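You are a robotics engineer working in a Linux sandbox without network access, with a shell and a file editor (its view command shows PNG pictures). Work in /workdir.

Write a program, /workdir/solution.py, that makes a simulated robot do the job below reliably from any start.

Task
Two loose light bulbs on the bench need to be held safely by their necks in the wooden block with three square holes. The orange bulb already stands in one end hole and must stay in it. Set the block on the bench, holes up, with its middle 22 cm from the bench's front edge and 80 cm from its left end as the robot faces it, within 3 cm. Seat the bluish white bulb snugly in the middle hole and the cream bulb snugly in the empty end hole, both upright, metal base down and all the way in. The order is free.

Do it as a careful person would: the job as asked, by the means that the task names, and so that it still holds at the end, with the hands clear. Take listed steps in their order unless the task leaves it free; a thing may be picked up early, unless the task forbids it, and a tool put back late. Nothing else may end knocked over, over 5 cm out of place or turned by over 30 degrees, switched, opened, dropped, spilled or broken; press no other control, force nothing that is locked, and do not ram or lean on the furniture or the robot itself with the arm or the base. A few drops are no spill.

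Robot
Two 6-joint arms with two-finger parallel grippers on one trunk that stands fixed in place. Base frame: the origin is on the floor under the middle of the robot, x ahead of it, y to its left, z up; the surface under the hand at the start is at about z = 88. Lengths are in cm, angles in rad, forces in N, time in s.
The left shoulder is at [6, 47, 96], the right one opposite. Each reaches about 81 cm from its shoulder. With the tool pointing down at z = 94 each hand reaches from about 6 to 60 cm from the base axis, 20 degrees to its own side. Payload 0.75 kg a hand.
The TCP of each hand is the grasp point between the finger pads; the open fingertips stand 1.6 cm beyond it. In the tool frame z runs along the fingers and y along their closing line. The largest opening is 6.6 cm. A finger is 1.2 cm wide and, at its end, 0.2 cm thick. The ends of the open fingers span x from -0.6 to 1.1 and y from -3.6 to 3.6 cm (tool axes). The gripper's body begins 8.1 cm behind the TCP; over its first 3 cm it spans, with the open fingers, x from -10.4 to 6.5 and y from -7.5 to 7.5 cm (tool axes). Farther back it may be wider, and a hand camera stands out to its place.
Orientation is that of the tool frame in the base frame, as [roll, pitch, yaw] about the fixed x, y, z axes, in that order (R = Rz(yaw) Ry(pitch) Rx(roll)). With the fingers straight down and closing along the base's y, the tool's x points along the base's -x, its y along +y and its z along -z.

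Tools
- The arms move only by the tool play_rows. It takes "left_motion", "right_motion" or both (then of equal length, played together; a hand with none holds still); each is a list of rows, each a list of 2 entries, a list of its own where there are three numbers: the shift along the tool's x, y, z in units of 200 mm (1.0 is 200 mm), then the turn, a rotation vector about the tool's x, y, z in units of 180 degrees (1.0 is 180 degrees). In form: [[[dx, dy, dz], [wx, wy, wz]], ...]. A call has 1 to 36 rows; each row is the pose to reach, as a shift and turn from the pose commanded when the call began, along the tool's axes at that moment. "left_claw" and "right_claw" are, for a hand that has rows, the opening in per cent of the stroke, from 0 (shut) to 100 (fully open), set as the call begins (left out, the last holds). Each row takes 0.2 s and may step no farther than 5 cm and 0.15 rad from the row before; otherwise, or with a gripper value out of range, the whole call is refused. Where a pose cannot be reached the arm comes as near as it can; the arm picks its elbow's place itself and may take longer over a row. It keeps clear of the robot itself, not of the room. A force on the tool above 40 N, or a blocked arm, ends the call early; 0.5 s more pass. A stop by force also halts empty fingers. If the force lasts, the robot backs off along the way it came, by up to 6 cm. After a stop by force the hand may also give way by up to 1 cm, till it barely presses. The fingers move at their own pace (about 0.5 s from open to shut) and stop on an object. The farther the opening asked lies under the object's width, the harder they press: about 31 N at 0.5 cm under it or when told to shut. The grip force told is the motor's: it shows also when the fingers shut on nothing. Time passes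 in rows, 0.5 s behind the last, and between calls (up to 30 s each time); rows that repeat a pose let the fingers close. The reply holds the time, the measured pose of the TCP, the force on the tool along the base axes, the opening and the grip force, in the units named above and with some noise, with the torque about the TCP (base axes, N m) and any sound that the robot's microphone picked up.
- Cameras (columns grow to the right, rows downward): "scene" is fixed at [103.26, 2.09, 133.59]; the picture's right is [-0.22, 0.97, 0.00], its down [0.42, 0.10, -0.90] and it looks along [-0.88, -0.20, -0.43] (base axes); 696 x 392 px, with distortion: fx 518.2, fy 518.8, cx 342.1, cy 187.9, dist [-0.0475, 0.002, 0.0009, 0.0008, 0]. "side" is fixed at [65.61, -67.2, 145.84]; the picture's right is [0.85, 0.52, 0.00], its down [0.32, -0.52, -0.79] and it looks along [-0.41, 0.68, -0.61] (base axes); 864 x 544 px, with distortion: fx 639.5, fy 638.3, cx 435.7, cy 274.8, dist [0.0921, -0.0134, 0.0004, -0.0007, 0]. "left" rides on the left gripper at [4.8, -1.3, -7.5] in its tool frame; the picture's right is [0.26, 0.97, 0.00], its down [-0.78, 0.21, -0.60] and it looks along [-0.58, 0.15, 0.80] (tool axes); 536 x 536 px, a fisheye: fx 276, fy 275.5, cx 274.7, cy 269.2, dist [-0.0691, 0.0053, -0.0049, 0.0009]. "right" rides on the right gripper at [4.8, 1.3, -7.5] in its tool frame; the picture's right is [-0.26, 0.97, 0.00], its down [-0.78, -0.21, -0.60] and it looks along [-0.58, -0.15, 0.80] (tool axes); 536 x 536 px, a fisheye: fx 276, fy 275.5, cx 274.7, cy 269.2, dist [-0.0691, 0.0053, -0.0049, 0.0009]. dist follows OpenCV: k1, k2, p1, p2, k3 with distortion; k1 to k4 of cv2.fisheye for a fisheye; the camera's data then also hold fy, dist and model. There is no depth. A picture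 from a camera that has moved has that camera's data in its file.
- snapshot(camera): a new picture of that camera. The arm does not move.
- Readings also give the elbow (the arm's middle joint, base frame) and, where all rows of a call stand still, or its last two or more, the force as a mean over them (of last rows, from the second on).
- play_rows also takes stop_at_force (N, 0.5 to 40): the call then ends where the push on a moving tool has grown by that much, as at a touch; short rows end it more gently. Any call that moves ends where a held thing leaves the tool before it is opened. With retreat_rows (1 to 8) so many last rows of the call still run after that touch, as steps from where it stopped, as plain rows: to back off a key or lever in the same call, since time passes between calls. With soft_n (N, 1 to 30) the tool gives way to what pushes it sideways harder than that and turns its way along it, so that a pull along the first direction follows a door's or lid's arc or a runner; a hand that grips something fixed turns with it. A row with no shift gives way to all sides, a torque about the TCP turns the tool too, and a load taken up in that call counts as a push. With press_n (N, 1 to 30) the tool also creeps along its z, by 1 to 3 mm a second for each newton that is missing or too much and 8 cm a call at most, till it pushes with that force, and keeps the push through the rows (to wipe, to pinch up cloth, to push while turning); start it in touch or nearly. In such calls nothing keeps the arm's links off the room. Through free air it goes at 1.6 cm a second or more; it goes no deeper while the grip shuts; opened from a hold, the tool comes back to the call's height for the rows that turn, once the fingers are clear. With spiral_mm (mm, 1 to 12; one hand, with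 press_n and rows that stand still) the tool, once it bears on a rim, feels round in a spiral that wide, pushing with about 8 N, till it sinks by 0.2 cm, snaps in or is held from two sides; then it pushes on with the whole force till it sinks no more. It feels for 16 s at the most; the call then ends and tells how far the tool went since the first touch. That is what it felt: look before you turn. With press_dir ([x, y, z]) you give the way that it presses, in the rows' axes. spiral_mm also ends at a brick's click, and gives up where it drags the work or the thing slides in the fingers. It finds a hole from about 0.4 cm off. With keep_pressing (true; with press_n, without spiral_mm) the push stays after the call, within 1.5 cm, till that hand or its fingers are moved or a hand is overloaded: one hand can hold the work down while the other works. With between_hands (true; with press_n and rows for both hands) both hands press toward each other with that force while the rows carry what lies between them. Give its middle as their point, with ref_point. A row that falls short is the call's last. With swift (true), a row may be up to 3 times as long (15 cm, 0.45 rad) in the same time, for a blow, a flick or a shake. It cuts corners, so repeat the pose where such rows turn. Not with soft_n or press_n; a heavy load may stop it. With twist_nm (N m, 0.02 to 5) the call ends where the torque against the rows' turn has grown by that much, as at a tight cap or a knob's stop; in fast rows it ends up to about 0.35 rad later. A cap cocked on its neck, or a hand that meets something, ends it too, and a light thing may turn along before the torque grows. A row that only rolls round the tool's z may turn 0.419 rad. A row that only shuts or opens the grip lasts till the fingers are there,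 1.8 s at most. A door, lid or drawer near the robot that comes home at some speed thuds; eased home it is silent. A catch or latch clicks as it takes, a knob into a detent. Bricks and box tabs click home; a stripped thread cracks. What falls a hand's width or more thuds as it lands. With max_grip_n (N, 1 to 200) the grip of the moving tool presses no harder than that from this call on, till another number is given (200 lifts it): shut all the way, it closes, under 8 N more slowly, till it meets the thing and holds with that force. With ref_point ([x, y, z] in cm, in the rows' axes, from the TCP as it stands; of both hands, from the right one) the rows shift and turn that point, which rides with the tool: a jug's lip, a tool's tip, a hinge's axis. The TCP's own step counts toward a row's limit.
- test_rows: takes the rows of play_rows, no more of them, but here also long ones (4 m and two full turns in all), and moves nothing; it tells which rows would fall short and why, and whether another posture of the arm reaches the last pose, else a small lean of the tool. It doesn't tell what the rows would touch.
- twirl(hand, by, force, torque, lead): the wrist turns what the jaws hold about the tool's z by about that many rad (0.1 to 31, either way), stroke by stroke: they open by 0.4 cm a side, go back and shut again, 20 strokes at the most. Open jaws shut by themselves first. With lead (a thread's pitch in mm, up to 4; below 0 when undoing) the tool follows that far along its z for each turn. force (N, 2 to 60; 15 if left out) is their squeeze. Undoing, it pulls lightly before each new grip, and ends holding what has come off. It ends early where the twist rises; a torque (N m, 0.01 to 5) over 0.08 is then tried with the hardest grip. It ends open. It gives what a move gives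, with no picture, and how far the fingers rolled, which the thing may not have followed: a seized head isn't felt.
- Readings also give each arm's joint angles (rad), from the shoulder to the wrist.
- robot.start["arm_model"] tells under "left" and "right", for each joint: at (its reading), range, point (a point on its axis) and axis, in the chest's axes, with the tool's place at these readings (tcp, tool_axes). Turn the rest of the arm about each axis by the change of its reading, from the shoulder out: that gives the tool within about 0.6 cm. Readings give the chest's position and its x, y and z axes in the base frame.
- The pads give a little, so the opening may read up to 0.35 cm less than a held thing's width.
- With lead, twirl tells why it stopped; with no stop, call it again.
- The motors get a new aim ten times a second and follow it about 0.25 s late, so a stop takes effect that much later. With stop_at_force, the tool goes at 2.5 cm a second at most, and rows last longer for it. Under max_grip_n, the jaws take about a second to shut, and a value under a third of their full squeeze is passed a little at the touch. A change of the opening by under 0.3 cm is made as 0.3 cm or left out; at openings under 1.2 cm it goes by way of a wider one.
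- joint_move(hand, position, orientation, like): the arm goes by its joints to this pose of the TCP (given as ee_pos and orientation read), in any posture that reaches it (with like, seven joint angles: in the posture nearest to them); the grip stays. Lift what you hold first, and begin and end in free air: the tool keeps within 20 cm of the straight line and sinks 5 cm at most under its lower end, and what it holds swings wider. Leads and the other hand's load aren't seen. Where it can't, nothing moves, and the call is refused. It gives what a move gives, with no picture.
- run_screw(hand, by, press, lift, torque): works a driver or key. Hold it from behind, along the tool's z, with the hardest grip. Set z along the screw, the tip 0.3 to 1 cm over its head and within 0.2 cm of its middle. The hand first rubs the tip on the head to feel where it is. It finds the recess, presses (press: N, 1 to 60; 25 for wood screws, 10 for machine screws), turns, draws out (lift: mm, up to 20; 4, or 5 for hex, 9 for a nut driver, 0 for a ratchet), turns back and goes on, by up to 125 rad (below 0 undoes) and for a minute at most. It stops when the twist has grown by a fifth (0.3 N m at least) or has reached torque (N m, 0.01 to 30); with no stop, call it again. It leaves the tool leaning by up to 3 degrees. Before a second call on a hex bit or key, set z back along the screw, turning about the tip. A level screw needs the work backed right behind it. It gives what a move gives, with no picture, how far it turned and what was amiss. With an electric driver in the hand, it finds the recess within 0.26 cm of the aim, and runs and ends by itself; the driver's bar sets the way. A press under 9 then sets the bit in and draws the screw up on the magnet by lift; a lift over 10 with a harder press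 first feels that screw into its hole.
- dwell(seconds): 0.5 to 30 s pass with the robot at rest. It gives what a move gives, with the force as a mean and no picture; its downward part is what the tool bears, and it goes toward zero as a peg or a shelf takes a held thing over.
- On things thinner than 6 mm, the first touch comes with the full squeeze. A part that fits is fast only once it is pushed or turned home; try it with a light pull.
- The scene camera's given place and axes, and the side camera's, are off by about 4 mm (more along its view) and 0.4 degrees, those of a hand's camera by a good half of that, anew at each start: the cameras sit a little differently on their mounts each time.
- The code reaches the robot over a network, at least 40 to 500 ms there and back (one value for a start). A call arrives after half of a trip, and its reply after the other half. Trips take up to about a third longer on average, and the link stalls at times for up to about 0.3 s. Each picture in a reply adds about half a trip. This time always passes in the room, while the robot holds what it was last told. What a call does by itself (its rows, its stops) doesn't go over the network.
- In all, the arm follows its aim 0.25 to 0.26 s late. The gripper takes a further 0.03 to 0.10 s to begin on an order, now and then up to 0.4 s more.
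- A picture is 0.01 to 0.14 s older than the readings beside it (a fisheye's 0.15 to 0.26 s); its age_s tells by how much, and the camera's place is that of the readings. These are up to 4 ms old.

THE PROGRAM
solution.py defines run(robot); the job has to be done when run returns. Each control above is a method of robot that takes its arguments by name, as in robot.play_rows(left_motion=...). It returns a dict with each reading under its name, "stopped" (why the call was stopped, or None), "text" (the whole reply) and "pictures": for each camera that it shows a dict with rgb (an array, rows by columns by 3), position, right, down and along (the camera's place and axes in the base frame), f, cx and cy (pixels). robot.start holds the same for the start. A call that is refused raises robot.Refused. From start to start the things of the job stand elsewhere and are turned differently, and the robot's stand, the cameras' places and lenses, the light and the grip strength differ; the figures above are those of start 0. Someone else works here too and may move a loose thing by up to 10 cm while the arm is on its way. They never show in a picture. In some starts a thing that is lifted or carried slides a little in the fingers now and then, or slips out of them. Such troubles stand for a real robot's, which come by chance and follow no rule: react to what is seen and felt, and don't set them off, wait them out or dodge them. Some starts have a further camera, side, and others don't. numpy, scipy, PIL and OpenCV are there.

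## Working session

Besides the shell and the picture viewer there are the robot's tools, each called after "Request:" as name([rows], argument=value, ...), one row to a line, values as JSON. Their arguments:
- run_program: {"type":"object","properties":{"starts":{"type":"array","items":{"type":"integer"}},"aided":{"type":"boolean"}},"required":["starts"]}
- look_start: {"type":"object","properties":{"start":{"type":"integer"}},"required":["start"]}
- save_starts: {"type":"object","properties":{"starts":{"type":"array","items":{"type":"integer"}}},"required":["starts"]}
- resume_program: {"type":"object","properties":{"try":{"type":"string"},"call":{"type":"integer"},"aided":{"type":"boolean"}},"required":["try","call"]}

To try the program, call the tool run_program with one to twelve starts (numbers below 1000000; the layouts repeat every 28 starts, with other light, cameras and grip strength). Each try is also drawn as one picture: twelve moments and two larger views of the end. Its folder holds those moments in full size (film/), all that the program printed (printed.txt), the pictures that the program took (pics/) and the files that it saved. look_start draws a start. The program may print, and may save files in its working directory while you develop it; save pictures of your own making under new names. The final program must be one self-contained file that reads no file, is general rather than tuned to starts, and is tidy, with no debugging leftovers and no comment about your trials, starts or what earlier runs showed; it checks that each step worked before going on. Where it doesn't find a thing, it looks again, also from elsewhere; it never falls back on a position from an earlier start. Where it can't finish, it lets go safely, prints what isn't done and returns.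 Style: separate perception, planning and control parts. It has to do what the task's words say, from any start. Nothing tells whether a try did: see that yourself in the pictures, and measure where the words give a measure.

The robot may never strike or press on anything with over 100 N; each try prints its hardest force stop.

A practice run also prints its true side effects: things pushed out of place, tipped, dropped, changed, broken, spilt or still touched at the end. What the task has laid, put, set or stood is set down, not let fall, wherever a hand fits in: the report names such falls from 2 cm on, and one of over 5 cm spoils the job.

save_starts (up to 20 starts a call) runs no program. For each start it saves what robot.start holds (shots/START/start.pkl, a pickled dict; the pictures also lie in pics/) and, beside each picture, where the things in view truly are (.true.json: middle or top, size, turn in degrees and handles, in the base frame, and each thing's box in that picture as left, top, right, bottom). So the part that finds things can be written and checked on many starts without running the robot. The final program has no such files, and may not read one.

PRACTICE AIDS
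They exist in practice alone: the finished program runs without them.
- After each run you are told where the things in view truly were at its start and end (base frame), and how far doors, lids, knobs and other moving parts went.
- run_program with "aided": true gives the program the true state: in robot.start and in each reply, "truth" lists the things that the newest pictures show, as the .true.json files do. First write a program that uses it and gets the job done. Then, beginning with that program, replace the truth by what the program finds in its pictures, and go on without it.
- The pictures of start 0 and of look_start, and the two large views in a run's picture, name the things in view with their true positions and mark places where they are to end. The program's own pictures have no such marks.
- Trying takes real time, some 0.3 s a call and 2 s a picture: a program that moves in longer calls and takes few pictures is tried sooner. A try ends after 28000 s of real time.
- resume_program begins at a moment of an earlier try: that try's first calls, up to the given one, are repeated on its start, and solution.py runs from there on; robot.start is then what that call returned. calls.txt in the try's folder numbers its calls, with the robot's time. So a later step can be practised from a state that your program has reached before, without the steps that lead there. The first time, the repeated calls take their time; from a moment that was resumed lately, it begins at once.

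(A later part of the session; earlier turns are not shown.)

```bash
cd /workdir; cat parts/e_plan.py parts/f_control.py
```

```text
# ======================================================================================
# Planning: what an arm reaches and what a hand touches
# ======================================================================================

EASY_REACH, WORKING_REACH, FULL_REACH = 49.0, 56.5, 59.5
WRIST_PITCH_RANGE, FOREARM_ROLL_LIMIT, WRIST_ROLL_LIMIT = (0.3, 2.1), 2.1, 2.95
HAND_BODY = np.array([  # rail, camera, bracket and wrist: low and high corner, one side of y
    [[-3.2, 0, -10.5], [3.2, 7.7, -7.5]], [[3.0, 0, -9.5], [6.5, 2.6, -6.8]],
    [[-10.8, 0, -15.0], [-3.0, 2.8, -7.5]], [[-3.5, 0, -23.0], [3.5, 4.0, -10.5]]])
LEAST_GAP, LEAST_HEIGHT = 0.4, 0.3


def strain(arm, tools, reach=WORKING_REACH):
    """0 for an easy pose, more for a stretched or twisted arm, infinite beyond its limits."""
    wrists = arm.wrists(tools)
    forearm_roll, pitch, wrist_roll = np.moveaxis(arm.postures(tools)[..., 3:], -1, 0)
    possible = ((norm(wrists) < reach) & (norm(wrists[..., :2]) > 13)
                & (WRIST_PITCH_RANGE[0] < pitch) & (pitch < WRIST_PITCH_RANGE[1])
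                & (np.abs(forearm_roll) < FOREARM_ROLL_LIMIT) & (np.abs(wrist_roll) < WRIST_ROLL_LIMIT))
    return np.where(possible, (np.maximum(norm(wrists) - EASY_REACH, 0) / 7) ** 2 + 0.1 * forearm_roll ** 2
                    + 0.03 * wrist_roll ** 2 + 2 * np.maximum(0.6 - pitch, 0), np.inf)


def can_follow(arm, tools):
    """Whether the arm can go along these close poses without a joint flipping over."""
    reach = max(FULL_REACH, norm(arm.wrists(tools[0])) + 0.3)
    smooth = np.all(np.abs(np.diff(arm.postures(tools)[:, 3:], axis=0)) < 0.7)
    return smooth and np.all(np.isfinite(strain(arm, tools, reach))[3:])


@cache
def hand_boxes(opening):
    cuts = [1.9, 0.6, -0.8, -2.2, -3.6, -5.2, -7.5]
    slices = []
    for front, rear in zip(cuts, cuts[1:]):
        depth = min(1.6 - (front + rear) / 2, 7.0)
        slices.append([[-0.6 - 0.2 * depth, opening / 2, rear], [0.9 + 0.3 * depth, opening / 2 + 0.35 + 0.33 * depth, front]])
    return np.concatenate([slices, HAND_BODY])


def hand_height(tools, opening=FULL_OPENING):
    """How far the hand's lowest point is over the bench."""
    up = tools.R[..., 2, :].copy()
    up[..., 1] = -np.abs(up[..., 1])
    return tools.p[..., 2] - BENCH_Z + (hand_boxes(opening) * up[..., None, None, :]).min(-2).sum(-1).min(-1)


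def hand_gap(tools, balls, opening=FULL_OPENING):
    """The least distance between the hand and the balls."""
    centres = tools.local(balls[:, :3])[..., None, :]
    centres[..., 1] = np.abs(centres[..., 1])
    low, high = hand_boxes(opening).swapaxes(0, 1)
    outside = np.maximum(np.maximum(low - centres, centres - high), 0)
    return (np.sqrt(np.einsum("...i,...i", outside, outside).min(-1)) - balls[:, 3]).min(-1, initial=np.inf)


def ball_gap(moving, balls):
    """The least distance between each set of moving balls and the other balls."""
    distances = norm(moving[..., None, :3] - balls[:, :3]) - moving[..., 3:] - balls[:, 3]
    return distances.min((-1, -2), initial=np.inf)


def tightness(gap, least, ample):
    """0 for an ample gap, up to 1.5 for the least one, infinite below it."""
    return np.where(gap < least, np.inf, 1.5 * np.maximum((ample - gap) / (ample - least), 0) ** 2)


def awkwardness(arm, sweeps, balls):
    """The cost of each row of tool poses: how strained the arm is and how near the hand comes to things."""
    cost = strain(arm, sweeps).max(-1)
    cost[hand_height(sweeps).min(-1) < LEAST_HEIGHT] = np.inf
    possible = np.isfinite(cost)
    cost[possible] += tightness(hand_gap(sweeps[possible], balls).min(-1), LEAST_GAP, 2.0)
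    return cost


# ======================================================================================
# Planning: routes
# ======================================================================================

CLEAR_HEIGHT = PLATE + PROFILE[-1, 0] + 2.5
CAMERA_IN_TOOL, SIGHT_IN_TOOL = np.array([4.8, 0, -7.5]), unit([-0.25, 0, 1])


def route_gap(tools, things, in_hand):
    """How near the hand, and the bulb in it, come to the things and the bench at each pose."""
    balls = balls_of(things)
    gap = np.minimum(hand_gap(tools, balls), hand_height(tools) + 1.5)
    if in_hand is not None:
        bulb = bulb_balls(tools @ in_hand)
        gap = np.min([gap, ball_gap(bulb, balls) + 0.7, (bulb[..., 2] - bulb[..., 3]).min(-1) - BENCH_Z + 1.5], 0)
    return gap


def route_choices(arm, start, end, in_hand):
    """Ways between two poses: a bulb is carried as low as it can be, an empty hand over everything."""
    def at_least(pose, height):
        lowest = hand_height(pose) if in_hand is None else (pose @ in_hand).p[2] - GLOBE_HEIGHT - BENCH_Z
        return pose.shifted(UP * max(height - lowest, 0))

    if in_hand is None and norm(end.p - start.p) < 8:
        yield [start, end]
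    low = [] if in_hand is None else [1.5, BLOCK_HEIGHT + 1.5]
    for height in low + [CLEAR_HEIGHT + extra for extra in (0, 4, 8, 13)]:
        a, b = at_least(start, height), at_least(end, height)
        yield [start, a, b, end]
        swing = arm.tools(np.linspace(arm.postures(a), arm.postures(b), 9))
        yield [start, a, *(swing[k] for k in range(1, 8)), b, end]
        if height in low:
            for distance, azimuth in itertools.product((5, 9, 14), np.arange(0, 360, 30) * DEG):
                before = b.shifted(distance * level(azimuth))
                yield [start, a, Pose([*before.p[:2], a.p[2]], b.R), before, b, end]
                yield [start, a, (a + (b - a) / 2).shifted(distance * level(azimuth)), b, end]


def plan_route(arm, start, end, things, in_hand=None):
    """The waypoints of the way that best combines being short, low and clear of the things."""
    ample = min(2.5, route_gap(stacked([start, end]), things, in_hand).min())
    least = min(ample - 0.3, LEAST_GAP)
    best_cost, best = np.inf, None
    for waypoints in route_choices(arm, start, end, in_hand):
        tools = along_path(waypoints, 1.5, 0.12)
        cost = 0.02 * norm(np.diff(tools.p, axis=0)).sum()
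        if in_hand is not None:
            cost += 0.04 * np.mean(foot_of(tools @ in_hand)[:, 2] - BENCH_Z)
        if cost < best_cost and can_follow(arm, tools):
            gap = route_gap(tools, things, in_hand).min()
            cost += np.inf if gap < least else max(ample - gap, 0) ** 2 / max(gap, 0.3)
            if cost < best_cost:
                best_cost, best = cost, waypoints
    return best


def in_legs(waypoints, length=13.0):
    """A path cut into legs, between which there is time for a look."""
    poses = along_path(waypoints, 1.0, 0.1)
    count = len(poses.p)
    return [[poses[k] for k in leg] for leg in np.array_split(np.arange(1, count), int(count / length) + 1)]


def hovering(tool):
    """The pose raised till the hand is over all things."""
    return tool.shifted(np.maximum(CLEAR_HEIGHT - hand_height(tool), 0)[..., None] * UP)


def parking_pose(arm):
    heading = -np.sign(arm.shoulder[1]) * 10 * DEG
    return Pose(arm.shoulder + 28 * level(heading) + 16 * UP, pointing(heading, 15 * DEG))


def look_pose(arm, point, distance, tilt):
    """A pose over all things from which the hand's camera sees a point just beyond the fingertips,
    from this distance or more; None if there is none."""
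    tilts = tilt + np.array([0, 10, -10, 20, 30]) * DEG
    tools = Pose(point, pointing(azimuth_of(point - arm.shoulder), tilts)) @ Pose(-CAMERA_IN_TOOL)
    sight = tools.R @ SIGHT_IN_TOOL
    distances = np.maximum(distance, (hand_height(tools) - CLEAR_HEIGHT) / sight[:, 2])
    tools = tools.shifted(-distances[:, None] * sight)
    cost = strain(arm, tools) + np.abs(tilts - tilt)
    return tools[np.argmin(cost)] if np.isfinite(cost.min()) else None


# ======================================================================================
# Planning: the steps of the job
# ======================================================================================

GOAL_FROM_FRONT, GOAL_FROM_LEFT, GOAL_TOLERANCE = 22.0, 80.0, 1.3
GLOBE_IN_TOOL = np.array([0.2, 0.0, -0.2])
BULB_TILTS = np.array([45, 35, 55, 62]) * DEG
BLOCK_TILTS = np.array([35, 44, 51]) * DEG
HEADINGS = Pose(np.zeros(3), turn(np.outer(np.arange(0, 360, 6) * DEG, UP)))
BACK_OFF = 7.0
SEAT_COST, STAND_COST, DRAG_COST = 2.0, 3.2, 2.0


@dataclass
class Step:
    """Take a thing with the tool at one pose and bring it by way of a path to the last pose in it."""
    cost: float
    hand: str
    name: str
    take: Pose
    path: list


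def goal_of(front, corner):
    """The block's place, with x pointing away from the bench's front edge."""
    leftward = unit(corner.p - front.p)
    inward = np.cross(leftward, UP)
    return on_bench(*(corner.p + GOAL_FROM_FRONT * inward - GOAL_FROM_LEFT * leftward)[:2], azimuth_of(inward))


def undone(things, goal):
    """The names of the things that are not yet where they belong."""
    return ([name for name in HOLE_OF if not is_seated(things, name)]
            + ["block"] * int(norm(things["block"].p - goal.p) > GOAL_TOLERANCE))


def bulb_in_hand(tilt):
    return Pose(GLOBE_IN_TOOL, pointing(0, tilt).T)


def easiest_hold(arm, bulb, in_hand, others):
    """The cost and the tool's pose of the best way round a bulb's axis to take or leave it."""
    tools = bulb @ HEADINGS @ in_hand.inverse()
    sweeps = stacked([tools, tools.backed(BACK_OFF / 2), tools.backed(BACK_OFF), tools.backed(BACK_OFF).shifted(4 * UP),
                      tools.shifted(3.5 * UP)])
    sweeps = Pose(sweeps.p.swapaxes(0, 1), sweeps.R.swapaxes(0, 1))
    cost = awkwardness(arm, sweeps, balls_of(others)) + 4 * np.abs(tools.R[:, 2, 1])
    return cost.min(), tools[np.argmin(cost)]


def block_holds():
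    """The tool's poses in the block's frame that grip a collar from outside."""
    return stacked([Pose([x, 0, BLOCK_HEIGHT] - 1.2 * level(azimuth), pointing(azimuth, tilt))
                    for x in HOLE_OF.values() for azimuth in np.arange(4) * np.pi / 2 for tilt in BLOCK_TILTS])


class Planner:
    """Searches for the cheapest series of steps that seats the bulbs and brings the block to the goal.
    Where reach or room is short, it takes the block or a bulb to some other place first."""

    def __init__(self, arms, goal):
        self.arms, self.goal = arms, goal
        self.holds = block_holds()

    def plan(self, things, grip=None):
        order = itertools.count()
        queue, visited = [(0, next(order), 0, things, [], None)], set()
        while queue and len(visited) < 150:
            _, _, cost, things, steps, make_step = heapq.heappop(queue)
            key = tuple(np.round([[*pose.p, pose.R[0, 0] * 10] for pose in things.values()]).ravel())
            held = grip if not steps and make_step is None else None
            if key in visited:
                continue
            if make_step is not None:
                step = make_step()
                choices = [(step.cost, things, steps + [step], None)] if step else []
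            elif held or undone(things, self.goal):
                visited.add(key if not held else ())
                choices = [(least, after, steps, make) for least, after, make in self._choices(things, held)]
            else:
                return steps
            for extra, after, so_far, make in choices:
                estimate = cost + extra + 1.25 * SEAT_COST * len(undone(after, self.goal))
                heapq.heappush(queue, (estimate, next(order), cost + extra * (make is None), after, so_far, make))
        return None

    def _choices(self, things, grip):
        """Each next step's least cost, the things after it, and a function that works it out."""
        for name in [grip.name] if grip else [name for name in HOLE_OF if not is_seated(things, name)]:
            grips = cache(partial(self._grips, things, name, grip))
            places = [(SEAT_COST, seated_bulb(things["block"], name))]
            places += [(STAND_COST, place) for place in self._spare_places(without(things, name))]
            for cost, place in places:
                yield cost, {**things, name: place}, partial(self._carry, things, name, grips, place, cost)
        if not grip:
            for block in self._block_places(things["block"]):
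                yield DRAG_COST, with_block_at(things, block), partial(self._drag, things, block)

    def _spare_places(self, others):
        for x, y in itertools.product((-12, -6, 0), range(-36, 30, 8)):
            place = standing_bulb(self.goal.p[0] + x, y)
            if ball_gap(bulb_balls(place), balls_of(others)) > 3:
                yield place

    def _block_places(self, block):
        lengthwise = self.goal.yaw + np.pi / 2 * np.sign(wrapped(block.yaw - self.goal.yaw))
        places = [(*self.goal.p[:2], lengthwise + twist * DEG) for twist in (0, -15, 15)]
        places += [(self.goal.p[0] + x, y, lengthwise + twist * DEG)
                   for x, y, twist in itertools.product((-10, -4), range(-15, 20, 8), (0, -20))]
        return [on_bench(*place) for place in places if norm(place[:2] - block.p[:2]) > GOAL_TOLERANCE]

    def _grips(self, things, name, grip):
        """The ways to take a bulb, each as its cost, the grip and the tool's pose."""
        if grip:
            return [(0, grip, None)]
        ways = []
        for (hand, arm), tilt in itertools.product(self.arms.items(), BULB_TILTS):
            cost, tool = easiest_hold(arm, things[name], bulb_in_hand(tilt), without(things, name))
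            if np.isfinite(cost):
                ways.append((cost + 0.6 * abs(tilt - BULB_TILTS[0]), Grip(hand, name, bulb_in_hand(tilt)), tool))
        return ways

    def _carry(self, things, name, grips, place, base_cost):
        steps = []
        for take_cost, grip, take in grips():
            cost, leave = easiest_hold(self.arms[grip.hand], place, grip.in_hand, without(things, name))
            cost += base_cost + take_cost + 0.005 * norm(place.p - things[name].p)
            steps.append(Step(cost, grip.hand, name, take, [leave @ grip.in_hand]))
        return min((step for step in steps if np.isfinite(step.cost)), key=lambda step: step.cost, default=None)

    def _block_paths(self, start, end):
        """Paths that first draw the block out from the other things at the back of the bench."""
        clear_x = self.goal.p[0] + 3
        for x in sorted({min(start.p[0], clear_x), end.p[0], self.goal.p[0] - 8}, reverse=True):
            drawn = start.shifted([x - start.p[0], 0, 0])
            yield [start, drawn, end]
            if abs(x - end.p[0]) > 2:
                yield [start, drawn, end.shifted([x - end.p[0], 0, 0]), end]

    def _drag(self, things, end):
        start = things["block"]
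        riders = {name: start.inverse() @ pose for name, pose in things.items() if name == "block" or is_seated(things, name)}
        loose = balls_of(without(things, *riders))
        own = balls_of(riders)
        steps = []
        for hand, arm in self.arms.items():
            reached = np.isfinite(strain(arm, start @ self.holds) + strain(arm, end @ self.holds))
            for k in np.flatnonzero(reached):
                hold = self.holds[k]
                entry = stacked([hold.backed(BACK_OFF * share) for share in (0, 0.5, 1)])
                gripped = (own[:, 2] < BLOCK_HEIGHT) & (np.abs(own[:, 0] - hold.p[0]) < 4)
                hold_cost = 0.5 * tightness(hand_gap(entry, own[~gripped]).min(), LEAST_GAP, 2.0)
                for path in self._block_paths(start, end) if np.isfinite(hold_cost) else ():
                    blocks = along_path(path, 3.0, 0.15)
                    sweep = joined([start @ entry, blocks @ hold, end @ entry])
                    cost = (DRAG_COST + hold_cost + awkwardness(arm, sweep[None], loose)[0]
                            + tightness(ball_gap(placed_balls(blocks, own), loose).min(), 1.0, 3.0)
                            + 0.015 * norm(np.diff(blocks.p, axis=0)).sum() + 0.5 * abs(wrapped(end.yaw - start.yaw)))
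                    steps.append(Step(cost, hand, "block", start @ hold, path[1:]))
        return min((step for step in steps if np.isfinite(step.cost)), key=lambda step: step.cost, default=None)


# ======================================================================================
# Control
# ======================================================================================

FAST, CARRY, SLOW = 2.6, 1.6, 0.7  # cm a row
ROWS_PER_CALL = 22
BULB_GRIP_N, BLOCK_GRIP_N = 15, 25
GRIP_WIDTHS = {"block": (5.5, 6.35), **dict.fromkeys(HOLE_OF, (4.9, 6.0))}


class Trouble(Exception):
    """A step can't go on as planned."""


class Machine:
    """The robot's calls, in terms of the tool's poses as the motors read them."""

    def __init__(self, robot):
        self.robot = robot
        self.readings = dict(robot.start)
        pictures = self.readings["pictures"]
        self.fixed_cameras = [camera for camera in pictures if camera not in HANDS]
        self.mount_errors = {hand: mount_error_of(pictures[hand], self.tool(hand)) for hand in HANDS}

    def tool(self, hand):
        orientation = Rotation.from_euler("xyz", self.readings[f"{hand}_orientation"])
        return Pose(self.readings[f"{hand}_ee_pos"], orientation.as_matrix())

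    def opening(self, hand):
        return self.readings[f"{hand}_opening"]

    def view(self, camera, reply=None):
        picture = (reply or self.robot.snapshot(camera=camera))["pictures"][camera]
        if camera in HANDS:
            return View(picture, self.tool(camera), self.opening(camera), self.mount_errors[camera])
        return View(picture)

    def play(self, hand, poses, **options):
        """Go through an array of poses, and return why that was stopped, if it was."""
        steps = self.tool(hand).inverse() @ poses
        rows = np.stack([steps.p / 20, rotvec(steps.R) / np.pi], 1).tolist()
        try:
            reply = self.robot.play_rows(**{f"{hand}_motion": rows + rows[-1:]}, **options)
        except self.robot.Refused as refusal:
            raise Trouble(f"a move was refused: {refusal}") from refusal
        self.readings.update(reply)
        return reply["stopped"]

    def follow(self, hand, waypoints, speed, corrections=1):
        """Move through the waypoints. The soft joints rest a little off, which corrections make up for."""
        poses = along_path([self.tool(hand), *waypoints], speed, 0.05 + 0.03 * speed)[1:]
        opening, stops = self.opening(hand), 0
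        while len(poses.p):
            stopped = self.play(hand, poses[:ROWS_PER_CALL])
            if self.opening(hand) < opening - 1:
                raise Trouble("the held thing slipped out")
            stops += bool(stopped)
            if stops > (0 if speed <= SLOW else 2):
                raise Trouble(f"a move was stopped: {stopped}")
            here = self.tool(hand)
            misses = [norm((poses[k] - here) * [1, 1, 1, 15, 15, 15]) for k in range(min(ROWS_PER_CALL, len(poses.p)))]
            poses = poses[np.argmin(misses) if stopped else ROWS_PER_CALL:]
            if len(poses.p):
                lead_in = along_path([here, poses[0]], 1.5 * speed, 0.14)[1:]
                poses = joined([lead_in, poses[1:]])
        for _ in range(corrections):
            miss = waypoints[-1] - self.tool(hand)
            if norm(miss[:3]) > 0.08 or norm(miss[3:]) > 0.7 * DEG:
                self.follow(hand, waypoints[-1:], speed, 0)

    def set_jaws(self, hand, percent, force):
        self.play(hand, stacked([self.tool(hand)] * 5), max_grip_n=force, **{f"{hand}_claw": percent})
```

```bash
cd /workdir; cat parts/g_job.py parts/zz_debug.py; cat dev.py replay.py fake.py
```

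```text
# ======================================================================================
# The job
# ======================================================================================

MOST_ROUNDS = 40
SEARCH_SPOTS = {"left": [(42, 12), (42, -8), (36, 30), (55, 10)], "right": [(42, -22), (46, -4), (36, -40), (56, -25)]}


class Job:
    """Looks, plans, takes the plan's first step, and so on till nothing is left to do."""

    def __init__(self, robot):
        self.machine = Machine(robot)
        self.world = World()
        start = robot.start
        chest = Pose(start["chest position"], np.transpose(start["chest axes"]))
        self.arms = {hand: Arm(start["arm_model"][hand], chest) for hand in HANDS}
        self.parked = set()
        self.planned_for = {}
        self.goal = None

    # ---- moving and looking ----

    def tool(self, hand):
        return self.world.true_tool(hand, self.machine.tool(hand))

    def move(self, hand, waypoints, speed, corrections=1):
        self.parked.discard(hand)
        try:
            self.machine.follow(hand, [self.world.told_tool(hand, pose) for pose in waypoints], speed, corrections)
        finally:
            if self.world.grip and self.world.grip.hand == hand:
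                self.world.carry(self.machine.tool(hand))

    def route(self, hand, end):
        grip = self.world.grip if self.world.grip and self.world.grip.hand == hand else None
        things = without(self.world.things, grip and grip.name)
        waypoints = plan_route(self.arms[hand], self.tool(hand), end, things, grip and grip.in_hand)
        if waypoints is None:
            raise Trouble("there is no free way for the arm")
        return waypoints[1:]

    def travel(self, hand, end):
        """Take the empty hand anywhere, with the other one out of its way."""
        self.park(next(other for other in HANDS if other != hand))
        self.move(hand, self.route(hand, end), FAST)

    def park(self, hand):
        if hand not in self.parked:
            self.move(hand, self.route(hand, parking_pose(self.arms[hand])), FAST, corrections=0)
            self.parked.add(hand)

    def look(self, camera):
        return self.world.update(self.machine.view(camera), camera)

    def look_at(self, hand, point, distance, tilt=25 * DEG):
        pose = look_pose(self.arms[hand], np.asarray(point, float), distance, tilt)
        if pose is None:
            return None
        self.travel(hand, pose)
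        return self.machine.view(hand)

    def watch(self, hand, *needed, slack=1.5):
        """Look with the hand, and make sure that the things are still where the plan has them."""
        seen = self.look(hand)
        if not seen >= set(needed):
            seen |= self.look(hand)
        held = self.world.grip and self.world.grip.name
        self.world.missing |= set(needed) - seen - {held}
        if self.world.missing or not seen >= set(needed):
            raise Trouble(f"not seen where expected: {', '.join(self.world.missing | set(needed) - seen)}")
        moved = [name for name, pose in without(self.planned_for, held).items()
                 if norm((self.world.things[name] - pose)[:3]) > slack or norm(self.world.things[name].z - pose.z) > 0.35
                 or name == "block" and abs(wrapped(self.world.things[name].yaw - pose.yaw)) > 8 * DEG]
        if moved:
            raise Trouble(f"elsewhere than planned for: {', '.join(moved)}")

    def close_in(self, hand, aim, needed, tolerance):
        """Move and look by turns, till the tool is at the pose that aim gives for the things as seen."""
        for _ in range(4):
            self.move(hand, [aim()], SLOW, corrections=2)
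            self.watch(hand, *needed)
            miss = aim() - self.tool(hand)
            if norm(miss[:3]) < tolerance and norm(miss[3:]) < 3 * DEG:
                return
        if norm(miss[:3]) > 2.5 * tolerance:
            raise Trouble("the hand doesn't get to its aim")

    # ---- finding the things and the goal ----

    def find_missing(self):
        """Look with the fixed cameras, then with the hands from place to place, till all is found."""
        for hand in HANDS if self.world.missing else ():
            self.park(hand)
        for camera in self.machine.fixed_cameras:
            if self.world.missing:
                self.look(camera)
        last_seen = [(min(HANDS, key=lambda hand: norm(self.arms[hand].shoulder - pose.p)), pose.p[:2])
                     for name, pose in self.world.things.items() if name in self.world.missing]
        sweep = [(hand, spots[k]) for k in range(4) for hand, spots in SEARCH_SPOTS.items()]
        for hand, spot in last_seen + sweep:
            view = self.world.missing and self.look_at(hand, [*spot, BENCH_Z + 4], 30)
            if view:
                self.world.update(view, hand)
        if self.world.missing:
            raise Trouble(f"not found: {', '.join(self.world.missing)}")

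    def measure_edge(self, name, places):
        """Find an edge of the bench from high up at one of the places, then measure it from close by."""
        for x, y in places:
            for distance, span in ((38, 24), (20, 5)):
                view = self.look_at("left", [x, y, BENCH_Z], distance, 10 * DEG)
                edge = None
                if view:
                    self.world.update(view, "left")
                    edge = find_bench_edge(view, name, (x - span, x + span), (y - span, y + span) if name == "corner" else (y, y + 0.1))
                if edge is None:
                    break
                x, y, _ = edge.p
            else:
                return edge
        raise Trouble(f"the bench's {name} is not found")

    def find_goal(self):
        """Check the left hand against the things that it can see, and measure the bench with it."""
        nearest = min((self.world.things[name].p for name in HOLE_OF), key=lambda p: norm(p - self.arms["left"].shoulder))
        view = self.look_at("left", nearest, 22, 30 * DEG)
        if view:
            self.world.update(view, "left")
        front = self.measure_edge("front", [(30, 5), (30, 20), (36, 10)])
        corner = self.measure_edge("corner", [(front.p[0], y) for y in (85, 70, 100)])
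        self.goal = goal_of(front, corner)

    # ---- the steps ----

    def take(self, step):
        """Grip the step's thing, steering by the hand's camera."""
        hand, name = step.hand, step.name
        planned = self.world.things[name]

        def aim(distance):
            now = self.world.things[name]
            tool = now @ planned.inverse() @ step.take if name == "block" else step.take.shifted(now.p - planned.p)
            return tool.backed(distance)

        self.travel(hand, hovering(aim(BACK_OFF)))
        self.watch(hand, name, slack=1.0)
        self.move(hand, [aim(BACK_OFF)], CARRY)
        self.watch(hand, name)
        self.close_in(hand, partial(aim, 3.8), [name], 0.22)
        self.move(hand, [aim(1.8)], SLOW)
        self.move(hand, [aim(0)], SLOW)
        self.machine.set_jaws(hand, 0, BLOCK_GRIP_N if name == "block" else BULB_GRIP_N)
        in_hand = self.tool(hand).inverse() @ self.world.things[name]
        self.world.grip = Grip(hand, name, in_hand if name == "block" else in_hand.shifted([0, -in_hand.p[1], 0]))
        if not self.holding():
            raise Trouble(f"the grip missed: {name}")

    def holding(self):
        least, most = GRIP_WIDTHS[self.world.grip.name]
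        return least < self.machine.opening(self.world.grip.hand) < most

    def let_go(self):
        hand, self.world.grip = self.world.grip.hand, None
        self.machine.set_jaws(hand, 100, BLOCK_GRIP_N)
        self.world.settle()
        self.move(hand, [self.tool(hand).backed(BACK_OFF)], SLOW, corrections=0)
        return self.look(hand)

    def lift_bulb(self, step):
        self.take(step)
        self.watch(step.hand, step.name)
        self.move(step.hand, [self.tool(step.hand).shifted(1.2 * UP)], SLOW)
        self.watch(step.hand, step.name)

    def put_bulb(self, step):
        """Carry the held bulb over its place, line it up, lower it till it stands, and let go."""
        hand, name, place = step.hand, step.name, step.path[-1]
        seat = is_seated({**self.world.things, name: place}, name)
        needed, depth = ([name, "block"], BLOCK_HEIGHT - PLATE) if seat else ([name], 0)

        def target():
            return Pose(seated_bulb(self.world.things["block"], name).p, place.R) if seat else place

        def aim(height):
            return target().shifted(height * UP) @ self.world.grip.in_hand.inverse()

        def foot_offset():
            return foot_of(self.world.things[name]) - foot_of(target())

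        for leg in in_legs([self.tool(hand), *self.route(hand, aim(depth + 1.3))]):
            self.move(hand, leg, CARRY)
            self.watch(hand, name)
        self.close_in(hand, partial(aim, depth + 0.6), needed, 0.15 if seat else 0.4)
        if seat:
            for height in (depth, depth - 0.8):
                self.move(hand, [aim(height)], SLOW)
            self.watch(hand, *needed)
            if foot_offset()[2] > depth - 0.3 or norm(foot_offset()[:2]) > 0.7:
                self.move(hand, [aim(depth + 1.3)], SLOW)
                raise Trouble("the bulb's base didn't enter the hole")
        self.move(hand, [aim(0.5)], SLOW)
        for _ in range(3):
            self.move(hand, [aim(-0.15 if seat else -0.35)], SLOW, corrections=0)
            self.watch(hand, *needed)
            if foot_offset()[2] < 0.15:
                break
        if foot_offset()[2] > 0.6 or self.world.things[name].lean > 7 * DEG:
            self.move(hand, [aim(depth + 1.3)], SLOW)
            raise Trouble("the bulb doesn't stand upright on its base")
        if name not in self.let_go():
            self.world.missing.add(name)

    def drag_block(self, step):
        """Slide the block along the bench by one of its collars."""
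        self.take(step)
        hand, hold = step.hand, self.world.grip.in_hand.inverse()
        self.planned_for = {name: pose for name, pose in self.world.things.items()
                            if name != "block" and not is_seated(self.world.things, name)}
        for leg in in_legs([self.world.things["block"], *step.path]):
            self.move(hand, [block @ hold for block in leg], 1.5 * SLOW)
            self.watch(hand)
            if not self.holding():
                raise Trouble("the block slipped out")
        miss = step.path[-1].p - self.world.things["block"].p
        if 0.3 < norm(miss) < 3:
            self.move(hand, [self.tool(hand).shifted(miss)], SLOW)
        if "block" not in self.let_go():
            self.world.missing.add("block")

    def recover(self):
        """After trouble: keep a bulb that is still held, and else draw the open hand back."""
        grip = self.world.grip
        if grip and (grip.name == "block" or not self.holding()):
            self.world.missing.add(grip.name)
            self.let_go()
        for hand in HANDS if not self.world.grip else ():
            if hand_gap(self.tool(hand), balls_of(self.world.things)) < 1.0:
                self.move(hand, [self.tool(hand).backed(BACK_OFF / 2)], SLOW, corrections=0)

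    # ---- the whole ----

    def check_result(self):
        """Look the block over from close by, clear the hands, and look once more."""
        block = self.world.things["block"].p
        unseen = set(THINGS)
        for hand in sorted(HANDS, key=lambda hand: (hand in self.parked, norm(self.arms[hand].shoulder - block))):
            view = unseen and self.look_at(hand, block + 4 * UP, 28, 30 * DEG)
            if view:
                unseen -= self.world.update(view, hand)
        for hand in HANDS:
            self.park(hand)
        for camera in self.machine.fixed_cameras:
            unseen -= self.look(camera)
        self.world.missing |= unseen
        return not self.world.missing and not undone(self.world.things, self.goal)

    def next_round(self):
        """Do the next thing that is due; True once all is done."""
        self.find_missing()
        if self.goal is None:
            self.find_goal()
            return False
        grip = self.world.grip
        if not grip and not undone(self.world.things, self.goal):
            return self.check_result()
        self.planned_for = dict(self.world.things)
        steps = Planner(self.arms, self.goal).plan(self.world.things, grip)
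        if not steps:
            raise Trouble("there is no way to reach the things")
        if grip:
            self.put_bulb(steps[0])
        elif steps[0].name == "block":
            self.drag_block(steps[0])
        else:
            self.lift_bulb(steps[0])
        if not self.world.grip:
            self.look(self.machine.fixed_cameras[0])
        return False

    def run(self):
        for camera in self.machine.fixed_cameras:
            self.world.update(self.machine.view(camera, self.machine.robot.start), camera)
        for _ in range(MOST_ROUNDS):
            try:
                if self.next_round():
                    print("Done: the bulbs are seated and the block is at its place.")
                    return
            except Trouble as trouble:
                print(f"Planning anew: {trouble}.")
                with suppress(Trouble):
                    self.recover()
        print("Not done.")


def run(robot):
    Job(robot).run()


# ---------------- development only ----------------
import pickle, time, traceback
_T = {'warm white bulb': 'cream', 'daylight bulb': 'bluish', 'amber bulb': 'orange', 'bulb holding block': 'block'}
class Recorder:
    def __init__(self, robot):
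        self.r, self.Refused, self.start = robot, robot.Refused, robot.start
        self.log = [('start', {}, self.pack(robot.start))]
        self.truth = robot.start.get('truth'); self.t = robot.start.get('time_s', 0); self.n = 0; self.pics = 0
    def pack(self, reply):
        out = dict(reply)
        out['pictures'] = {c: {**p, 'rgb': cv2.imencode('.png', np.asarray(p['rgb'], np.uint8))[1]} for c, p in reply.get('pictures', {}).items()}
        return out
    def __getattr__(self, name):
        def call(**kw):
            reply = getattr(self.r, name)(**kw)
            self.n += 1; self.pics += name == 'snapshot'
            self.log.append((name, kw, self.pack(reply)))
            if name == 'snapshot': self.truth = reply.get('truth')
            self.t = reply.get('time_s', self.t)
            if reply.get('stopped'): dbg('   STOPPED', reply['stopped'])
            if 'heard' in reply.get('text', ''): dbg('   HEARD', [l for l in reply['text'].split('\n') if 'heard' in l])
            if 'out of reach' in reply.get('text', ''): dbg('   REACH', [l[:150] for l in reply['text'].split('\n') if 'out of reach' in l])
            return reply
        return call
_S = {}
def dbg(*a):
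    r = _S.get('rec')
    print(f'[{r.n:3d} {r.t:5.0f}]' if r else '', *a, file=_S['out'], flush=True)
def _f(v, n=1): return '[' + ' '.join(f'{x:.{n}f}' for x in np.ravel(v)) + ']'
def _pose(p): return f'{_f(p.p)} az{azimuth_of(p.z)/DEG:.0f} tilt{np.arccos(-p.z[2])/DEG:.0f}'
def _state(world, seen=()):
    T = {_T[t['name']]: t for t in _S['rec'].truth or [] if t['name'] in _T}
    out = []
    for n, p in world.things.items():
        if n not in seen and n not in world.missing: continue
        c = p.p + [0, 0, 1.4] if n == 'block' else p.p - (GLOBE_HEIGHT - 5.3) * p.z
        s = f"{n[:2]}{'?' if n in world.missing else ''}{_f(c)}" + (f'y{p.yaw/DEG:.0f}' if n == 'block' else f'l{p.lean/DEG:.0f}' if p.lean > 0.01 else '')
        if n in T: s += f"e{_f(c - T[n]['centre'])}" + (f"{wrapped(2*(p.yaw-T[n]['yaw']*DEG))/2/DEG:+.0f}" if n == 'block' else f"L{T[n]['tilt']}" if T[n].get('tilt') else '')
        out.append(s)
    return ' '.join(out)
def _wrap(cls, name, before=None, after=None):
    f = getattr(cls, name)
    def g(self, *a, **k):
        if before: before(self, *a, **k)
        t = time.process_time()
        r = f(self, *a, **k)
        if after: after(self, r, time.process_time() - t, *a, **k)
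        return r
    setattr(cls, name, g)
def _upd(self, seen, dt, view, camera):
    extra = f' sh{_f(self.shift[camera])} tw{_f(rotvec(self.twist[camera])/DEG)}' if camera in HANDS else ''
    if self.grip and self.grip.name != 'block': extra += f' inhand{_f(self.grip.in_hand.p,2)} ax{_f(self.grip.in_hand.z,2)}'
    dbg(f'  look {camera} {dt:.1f}s', _state(self, seen), extra)
_wrap(World, 'update', after=_upd)
_wrap(Planner, 'plan', after=lambda self, steps, dt, *a: dbg(f'PLAN {dt:.1f}s', ' | '.join(f'{s.hand} {s.name} c{s.cost:.1f} take {_pose(s.take) if s.take else None} to {_f(s.path[-1].p)}' for s in steps or [])))
_wrap(Machine, 'follow', after=lambda self, r, dt, hand, w, speed, corrections=1: corrections and dbg(f'   moved {hand} {_pose(self.tool(hand))} miss{_f((w[-1]-self.tool(hand))[:3],2)} F{_f(self.readings[hand+"_force"],0)}'))
_wrap(Machine, 'set_jaws', after=lambda self, r, dt, hand, *a: dbg(f'   jaws {hand} {self.opening(hand)} F{_f(self.readings[hand+"_force"],0)}'))
for _n in [n for n, v in vars(Job).items() if callable(v) and n in ('take', 'lift_bulb', 'put_bulb', 'drag_block', 'let_go', 'recover', 'check_result', 'find_goal', 'give_up')]:
    _wrap(Job, _n, before=lambda self, *a, _n=_n, **k: dbg(_n.upper()))
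_wrap(Job, 'measure_edge', after=lambda self, e, dt, name, *a: dbg(' edge', name, _f(e.p), f'{e.yaw/DEG:.1f}'))
_wrap(Job, 'find_goal', after=lambda self, e, dt: dbg('GOAL', _f(self.goal.p), f'{self.goal.yaw/DEG:.1f}'))
_init = Trouble.__init__
Trouble.__init__ = lambda self, *a: (dbg('TROUBLE', *a), _init(self, *a))[1]
def run(robot):
    _S['out'] = open('log.txt', 'w') if not getattr(type(robot), 'replay', False) else __import__('sys').stdout
    _S['rec'] = rec = Recorder(robot)
    try:
        _S['job'] = job = Job(rec)
        dbg('mount', {h: _f(m, 2) for h, m in job.machine.mount_errors.items()})
        job.run()
    except Exception:
        dbg(traceback.format_exc()); print(traceback.format_exc()[-600:])
    finally:
        dbg('END pics', rec.pics)
        if not getattr(type(robot), 'replay', False): pickle.dump(rec.log, open('log.pkl', 'wb'))
import pickle,json,glob,sys,os,time
exec(''.join(open(f).read() for f in sorted(glob.glob('/workdir/parts/[a-z]_*.py'))))
from survey import truth
from tile import tile
def load(s): return pickle.load(open(f'/workdir/shots/{s}/start.pkl','rb'))
NAMES={'warm white bulb':'cream','daylight bulb':'bluish','amber bulb':'orange'}
def true_things(T):
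    out={}
    for t in T:
        if t['name']=='bulb holding block': out['block']=on_bench(*t['centre'][:2],t['yaw']*DEG)
        elif t['name']=='repair bench top': out['corner']=on_bench(t['top'][0]-38,t['top'][1]+90)
        elif t['name'] in NAMES and t.get('tilt',0)<8: out[NAMES[t['name']]]=Pose(np.array(t['centre'])+[0,0,GLOBE_HEIGHT-5.3])
    return out
def start_things(s):
    T=true_things(truth(s%28+28) if s%28<12 else []); T.update(true_things(truth(s%28))); return T
def mkview(r,c,m=np.zeros(3)):
    tool=Pose(r[c+'_ee_pos'],Rotation.from_euler('xyz',r[c+'_orientation']).as_matrix()) if c in HANDS else None
    v=View(r['pictures'][c],tool,r.get(c+'_opening',6.6),m); v.rgb=r['pictures'][c]['rgb']; return v
def draw(v,things,sc=1.0):
    im=cv2.resize(np.ascontiguousarray(v.rgb[:,:,::-1]),None,fx=sc,fy=sc,interpolation=cv2.INTER_CUBIC)
    cs,_=cv2.findContours(cv2.resize(v.free,None,fx=sc,fy=sc).astype(np.uint8),cv2.RETR_LIST,cv2.CHAIN_APPROX_NONE); cv2.drawContours(im,cs,-1,(255,0,255),1)
    for n in things:
        o=visible_outline(v,n,things)
        for u,k in zip(v.project(o.points),o.kinds): cv2.circle(im,tuple(((u+.5)*sc).astype(int)),1,[(0,0,255),(0,255,0),(255,0,0),(0,255,255)][k],-1)
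    return im
def unplain(o):
    if isinstance(o,tuple) and o and o[0]=='Pose': return Pose(o[1],Rotation.from_matrix(o[2]).as_matrix())
    if isinstance(o,tuple) and o and o[0]=='Grip': return Grip(o[1],o[2],unplain(o[3]))
    if isinstance(o,dict): return {k:unplain(v) for k,v in o.items()}
    if isinstance(o,set): return set(o)
    return o
class Run:
    def __init__(s,d):
        s.d=d=glob.glob(f'/workdir/runs/{d}')[0]; s.log=pickle.load(open(f'{d}/log.pkl','rb')); s.states=pickle.load(open(f'{d}/states.pkl','rb'))
    def at(s,k,cam=None):
        """world (before the update), view, camera, truth at call k"""
        _,camera,st,tool,m,opening=next(e for e in s.states if e[0]==k and cam in (None,e[1]))
        w=World(); vars(w).update(unplain(st))
        p=s.log[k][2]['pictures'][camera]; p={**p,'rgb':cv2.imdecode(p['rgb'],1)}
        v=View(p,unplain(tool),opening,m) if camera in HANDS else View(p); v.rgb=p['rgb']
        return w,v,camera,s.log[k][2].get('truth')
"""Replays a run with its own solution.py and stores the world's state before every update: runs/X/states.pkl"""
import sys,pickle,io,contextlib
d=sys.argv[1]; src=open(f'{d}/solution.py').read()
exec(src)
LOG=pickle.load(open(f'{d}/log.pkl','rb'))
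def unpack(r): return {**r,'pictures':{c:{**p,'rgb':cv2.imdecode(p['rgb'],1)} for c,p in r['pictures'].items()}}
class Done(BaseException): pass
class Replay:
    replay=True
    class Refused(Exception): pass
    def __init__(s): s.start=unpack(LOG[0][2]); s.k=0
    def nxt(s,name):
        s.k+=1
        if s.k>=len(LOG): raise Done()
        assert LOG[s.k][0]==name
        return unpack(LOG[s.k][2])
    def snapshot(s,**k): return s.nxt('snapshot')
    def play_rows(s,**k): return s.nxt('play_rows')
def plain(o):
    if isinstance(o,Pose): return ('Pose',o.p.copy(),o.R.copy())
    if isinstance(o,Grip): return ('Grip',o.hand,o.name,plain(o.in_hand))
    if isinstance(o,dict): return {k:plain(v) for k,v in o.items()}
    if isinstance(o,set): return set(o)
    return o
ST=[]; R=Replay(); u=World.update
def upd(self,view,camera):
    ST.append((R.k,camera,plain(vars(self)),plain(view.tool),_S['job'].machine.mount_errors.get(camera),_S['job'].machine.readings.get(camera+'_opening')))
    if R.k==len(LOG)-1: raise Done()
    return u(self,view,camera)
World.update=upd
with contextlib.redirect_stdout(io.StringIO()):
    try: run(R)
    except Done: pass
pickle.dump(ST,open(f'{d}/states.pkl','wb'))
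# smoke test: kinematic fake robot that always shows the start pictures
import sys
exec(open('/workdir/solution.py').read())
import pickle
class Fake:
    replay=True
    class Refused(Exception): pass
    def __init__(s,n):
        s.start=pickle.load(open(f'/workdir/shots/{n}/start.pkl','rb')); s.state={k:v for k,v in s.start.items() if k!='pictures'}; s.k=0
    def snapshot(s,camera):
        s.k+=1
        if s.k>4: raise RuntimeError('enough')
        return {'pictures':{camera:s.start['pictures'][camera]},'stopped':None,'text':''}
    def play_rows(s,**kw):
        for h in HANDS:
            if h+'_motion' in kw:
                r=np.array(kw[h+'_motion']); assert len(r)<=36
                d=np.diff(np.concatenate([np.zeros((1,2,3)),r]),axis=0); assert norm(d[:,0]).max()*20<5 and norm(d[:,1]).max()*np.pi<0.16,(norm(d[:,1]).max()*np.pi)
                p=Pose(s.state[h+'_ee_pos'],Rotation.from_euler('xyz',s.state[h+'_orientation']).as_matrix())@Pose(r[-1,0]*20,turn(r[-1,1]*np.pi))
                s.state[h+'_ee_pos']=p.p; s.state[h+'_orientation']=Rotation.from_matrix(p.R).as_euler('xyz')
        return {**s.state,'pictures':{},'stopped':None,'text':''}
run(Fake(int(sys.argv[1])))
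```

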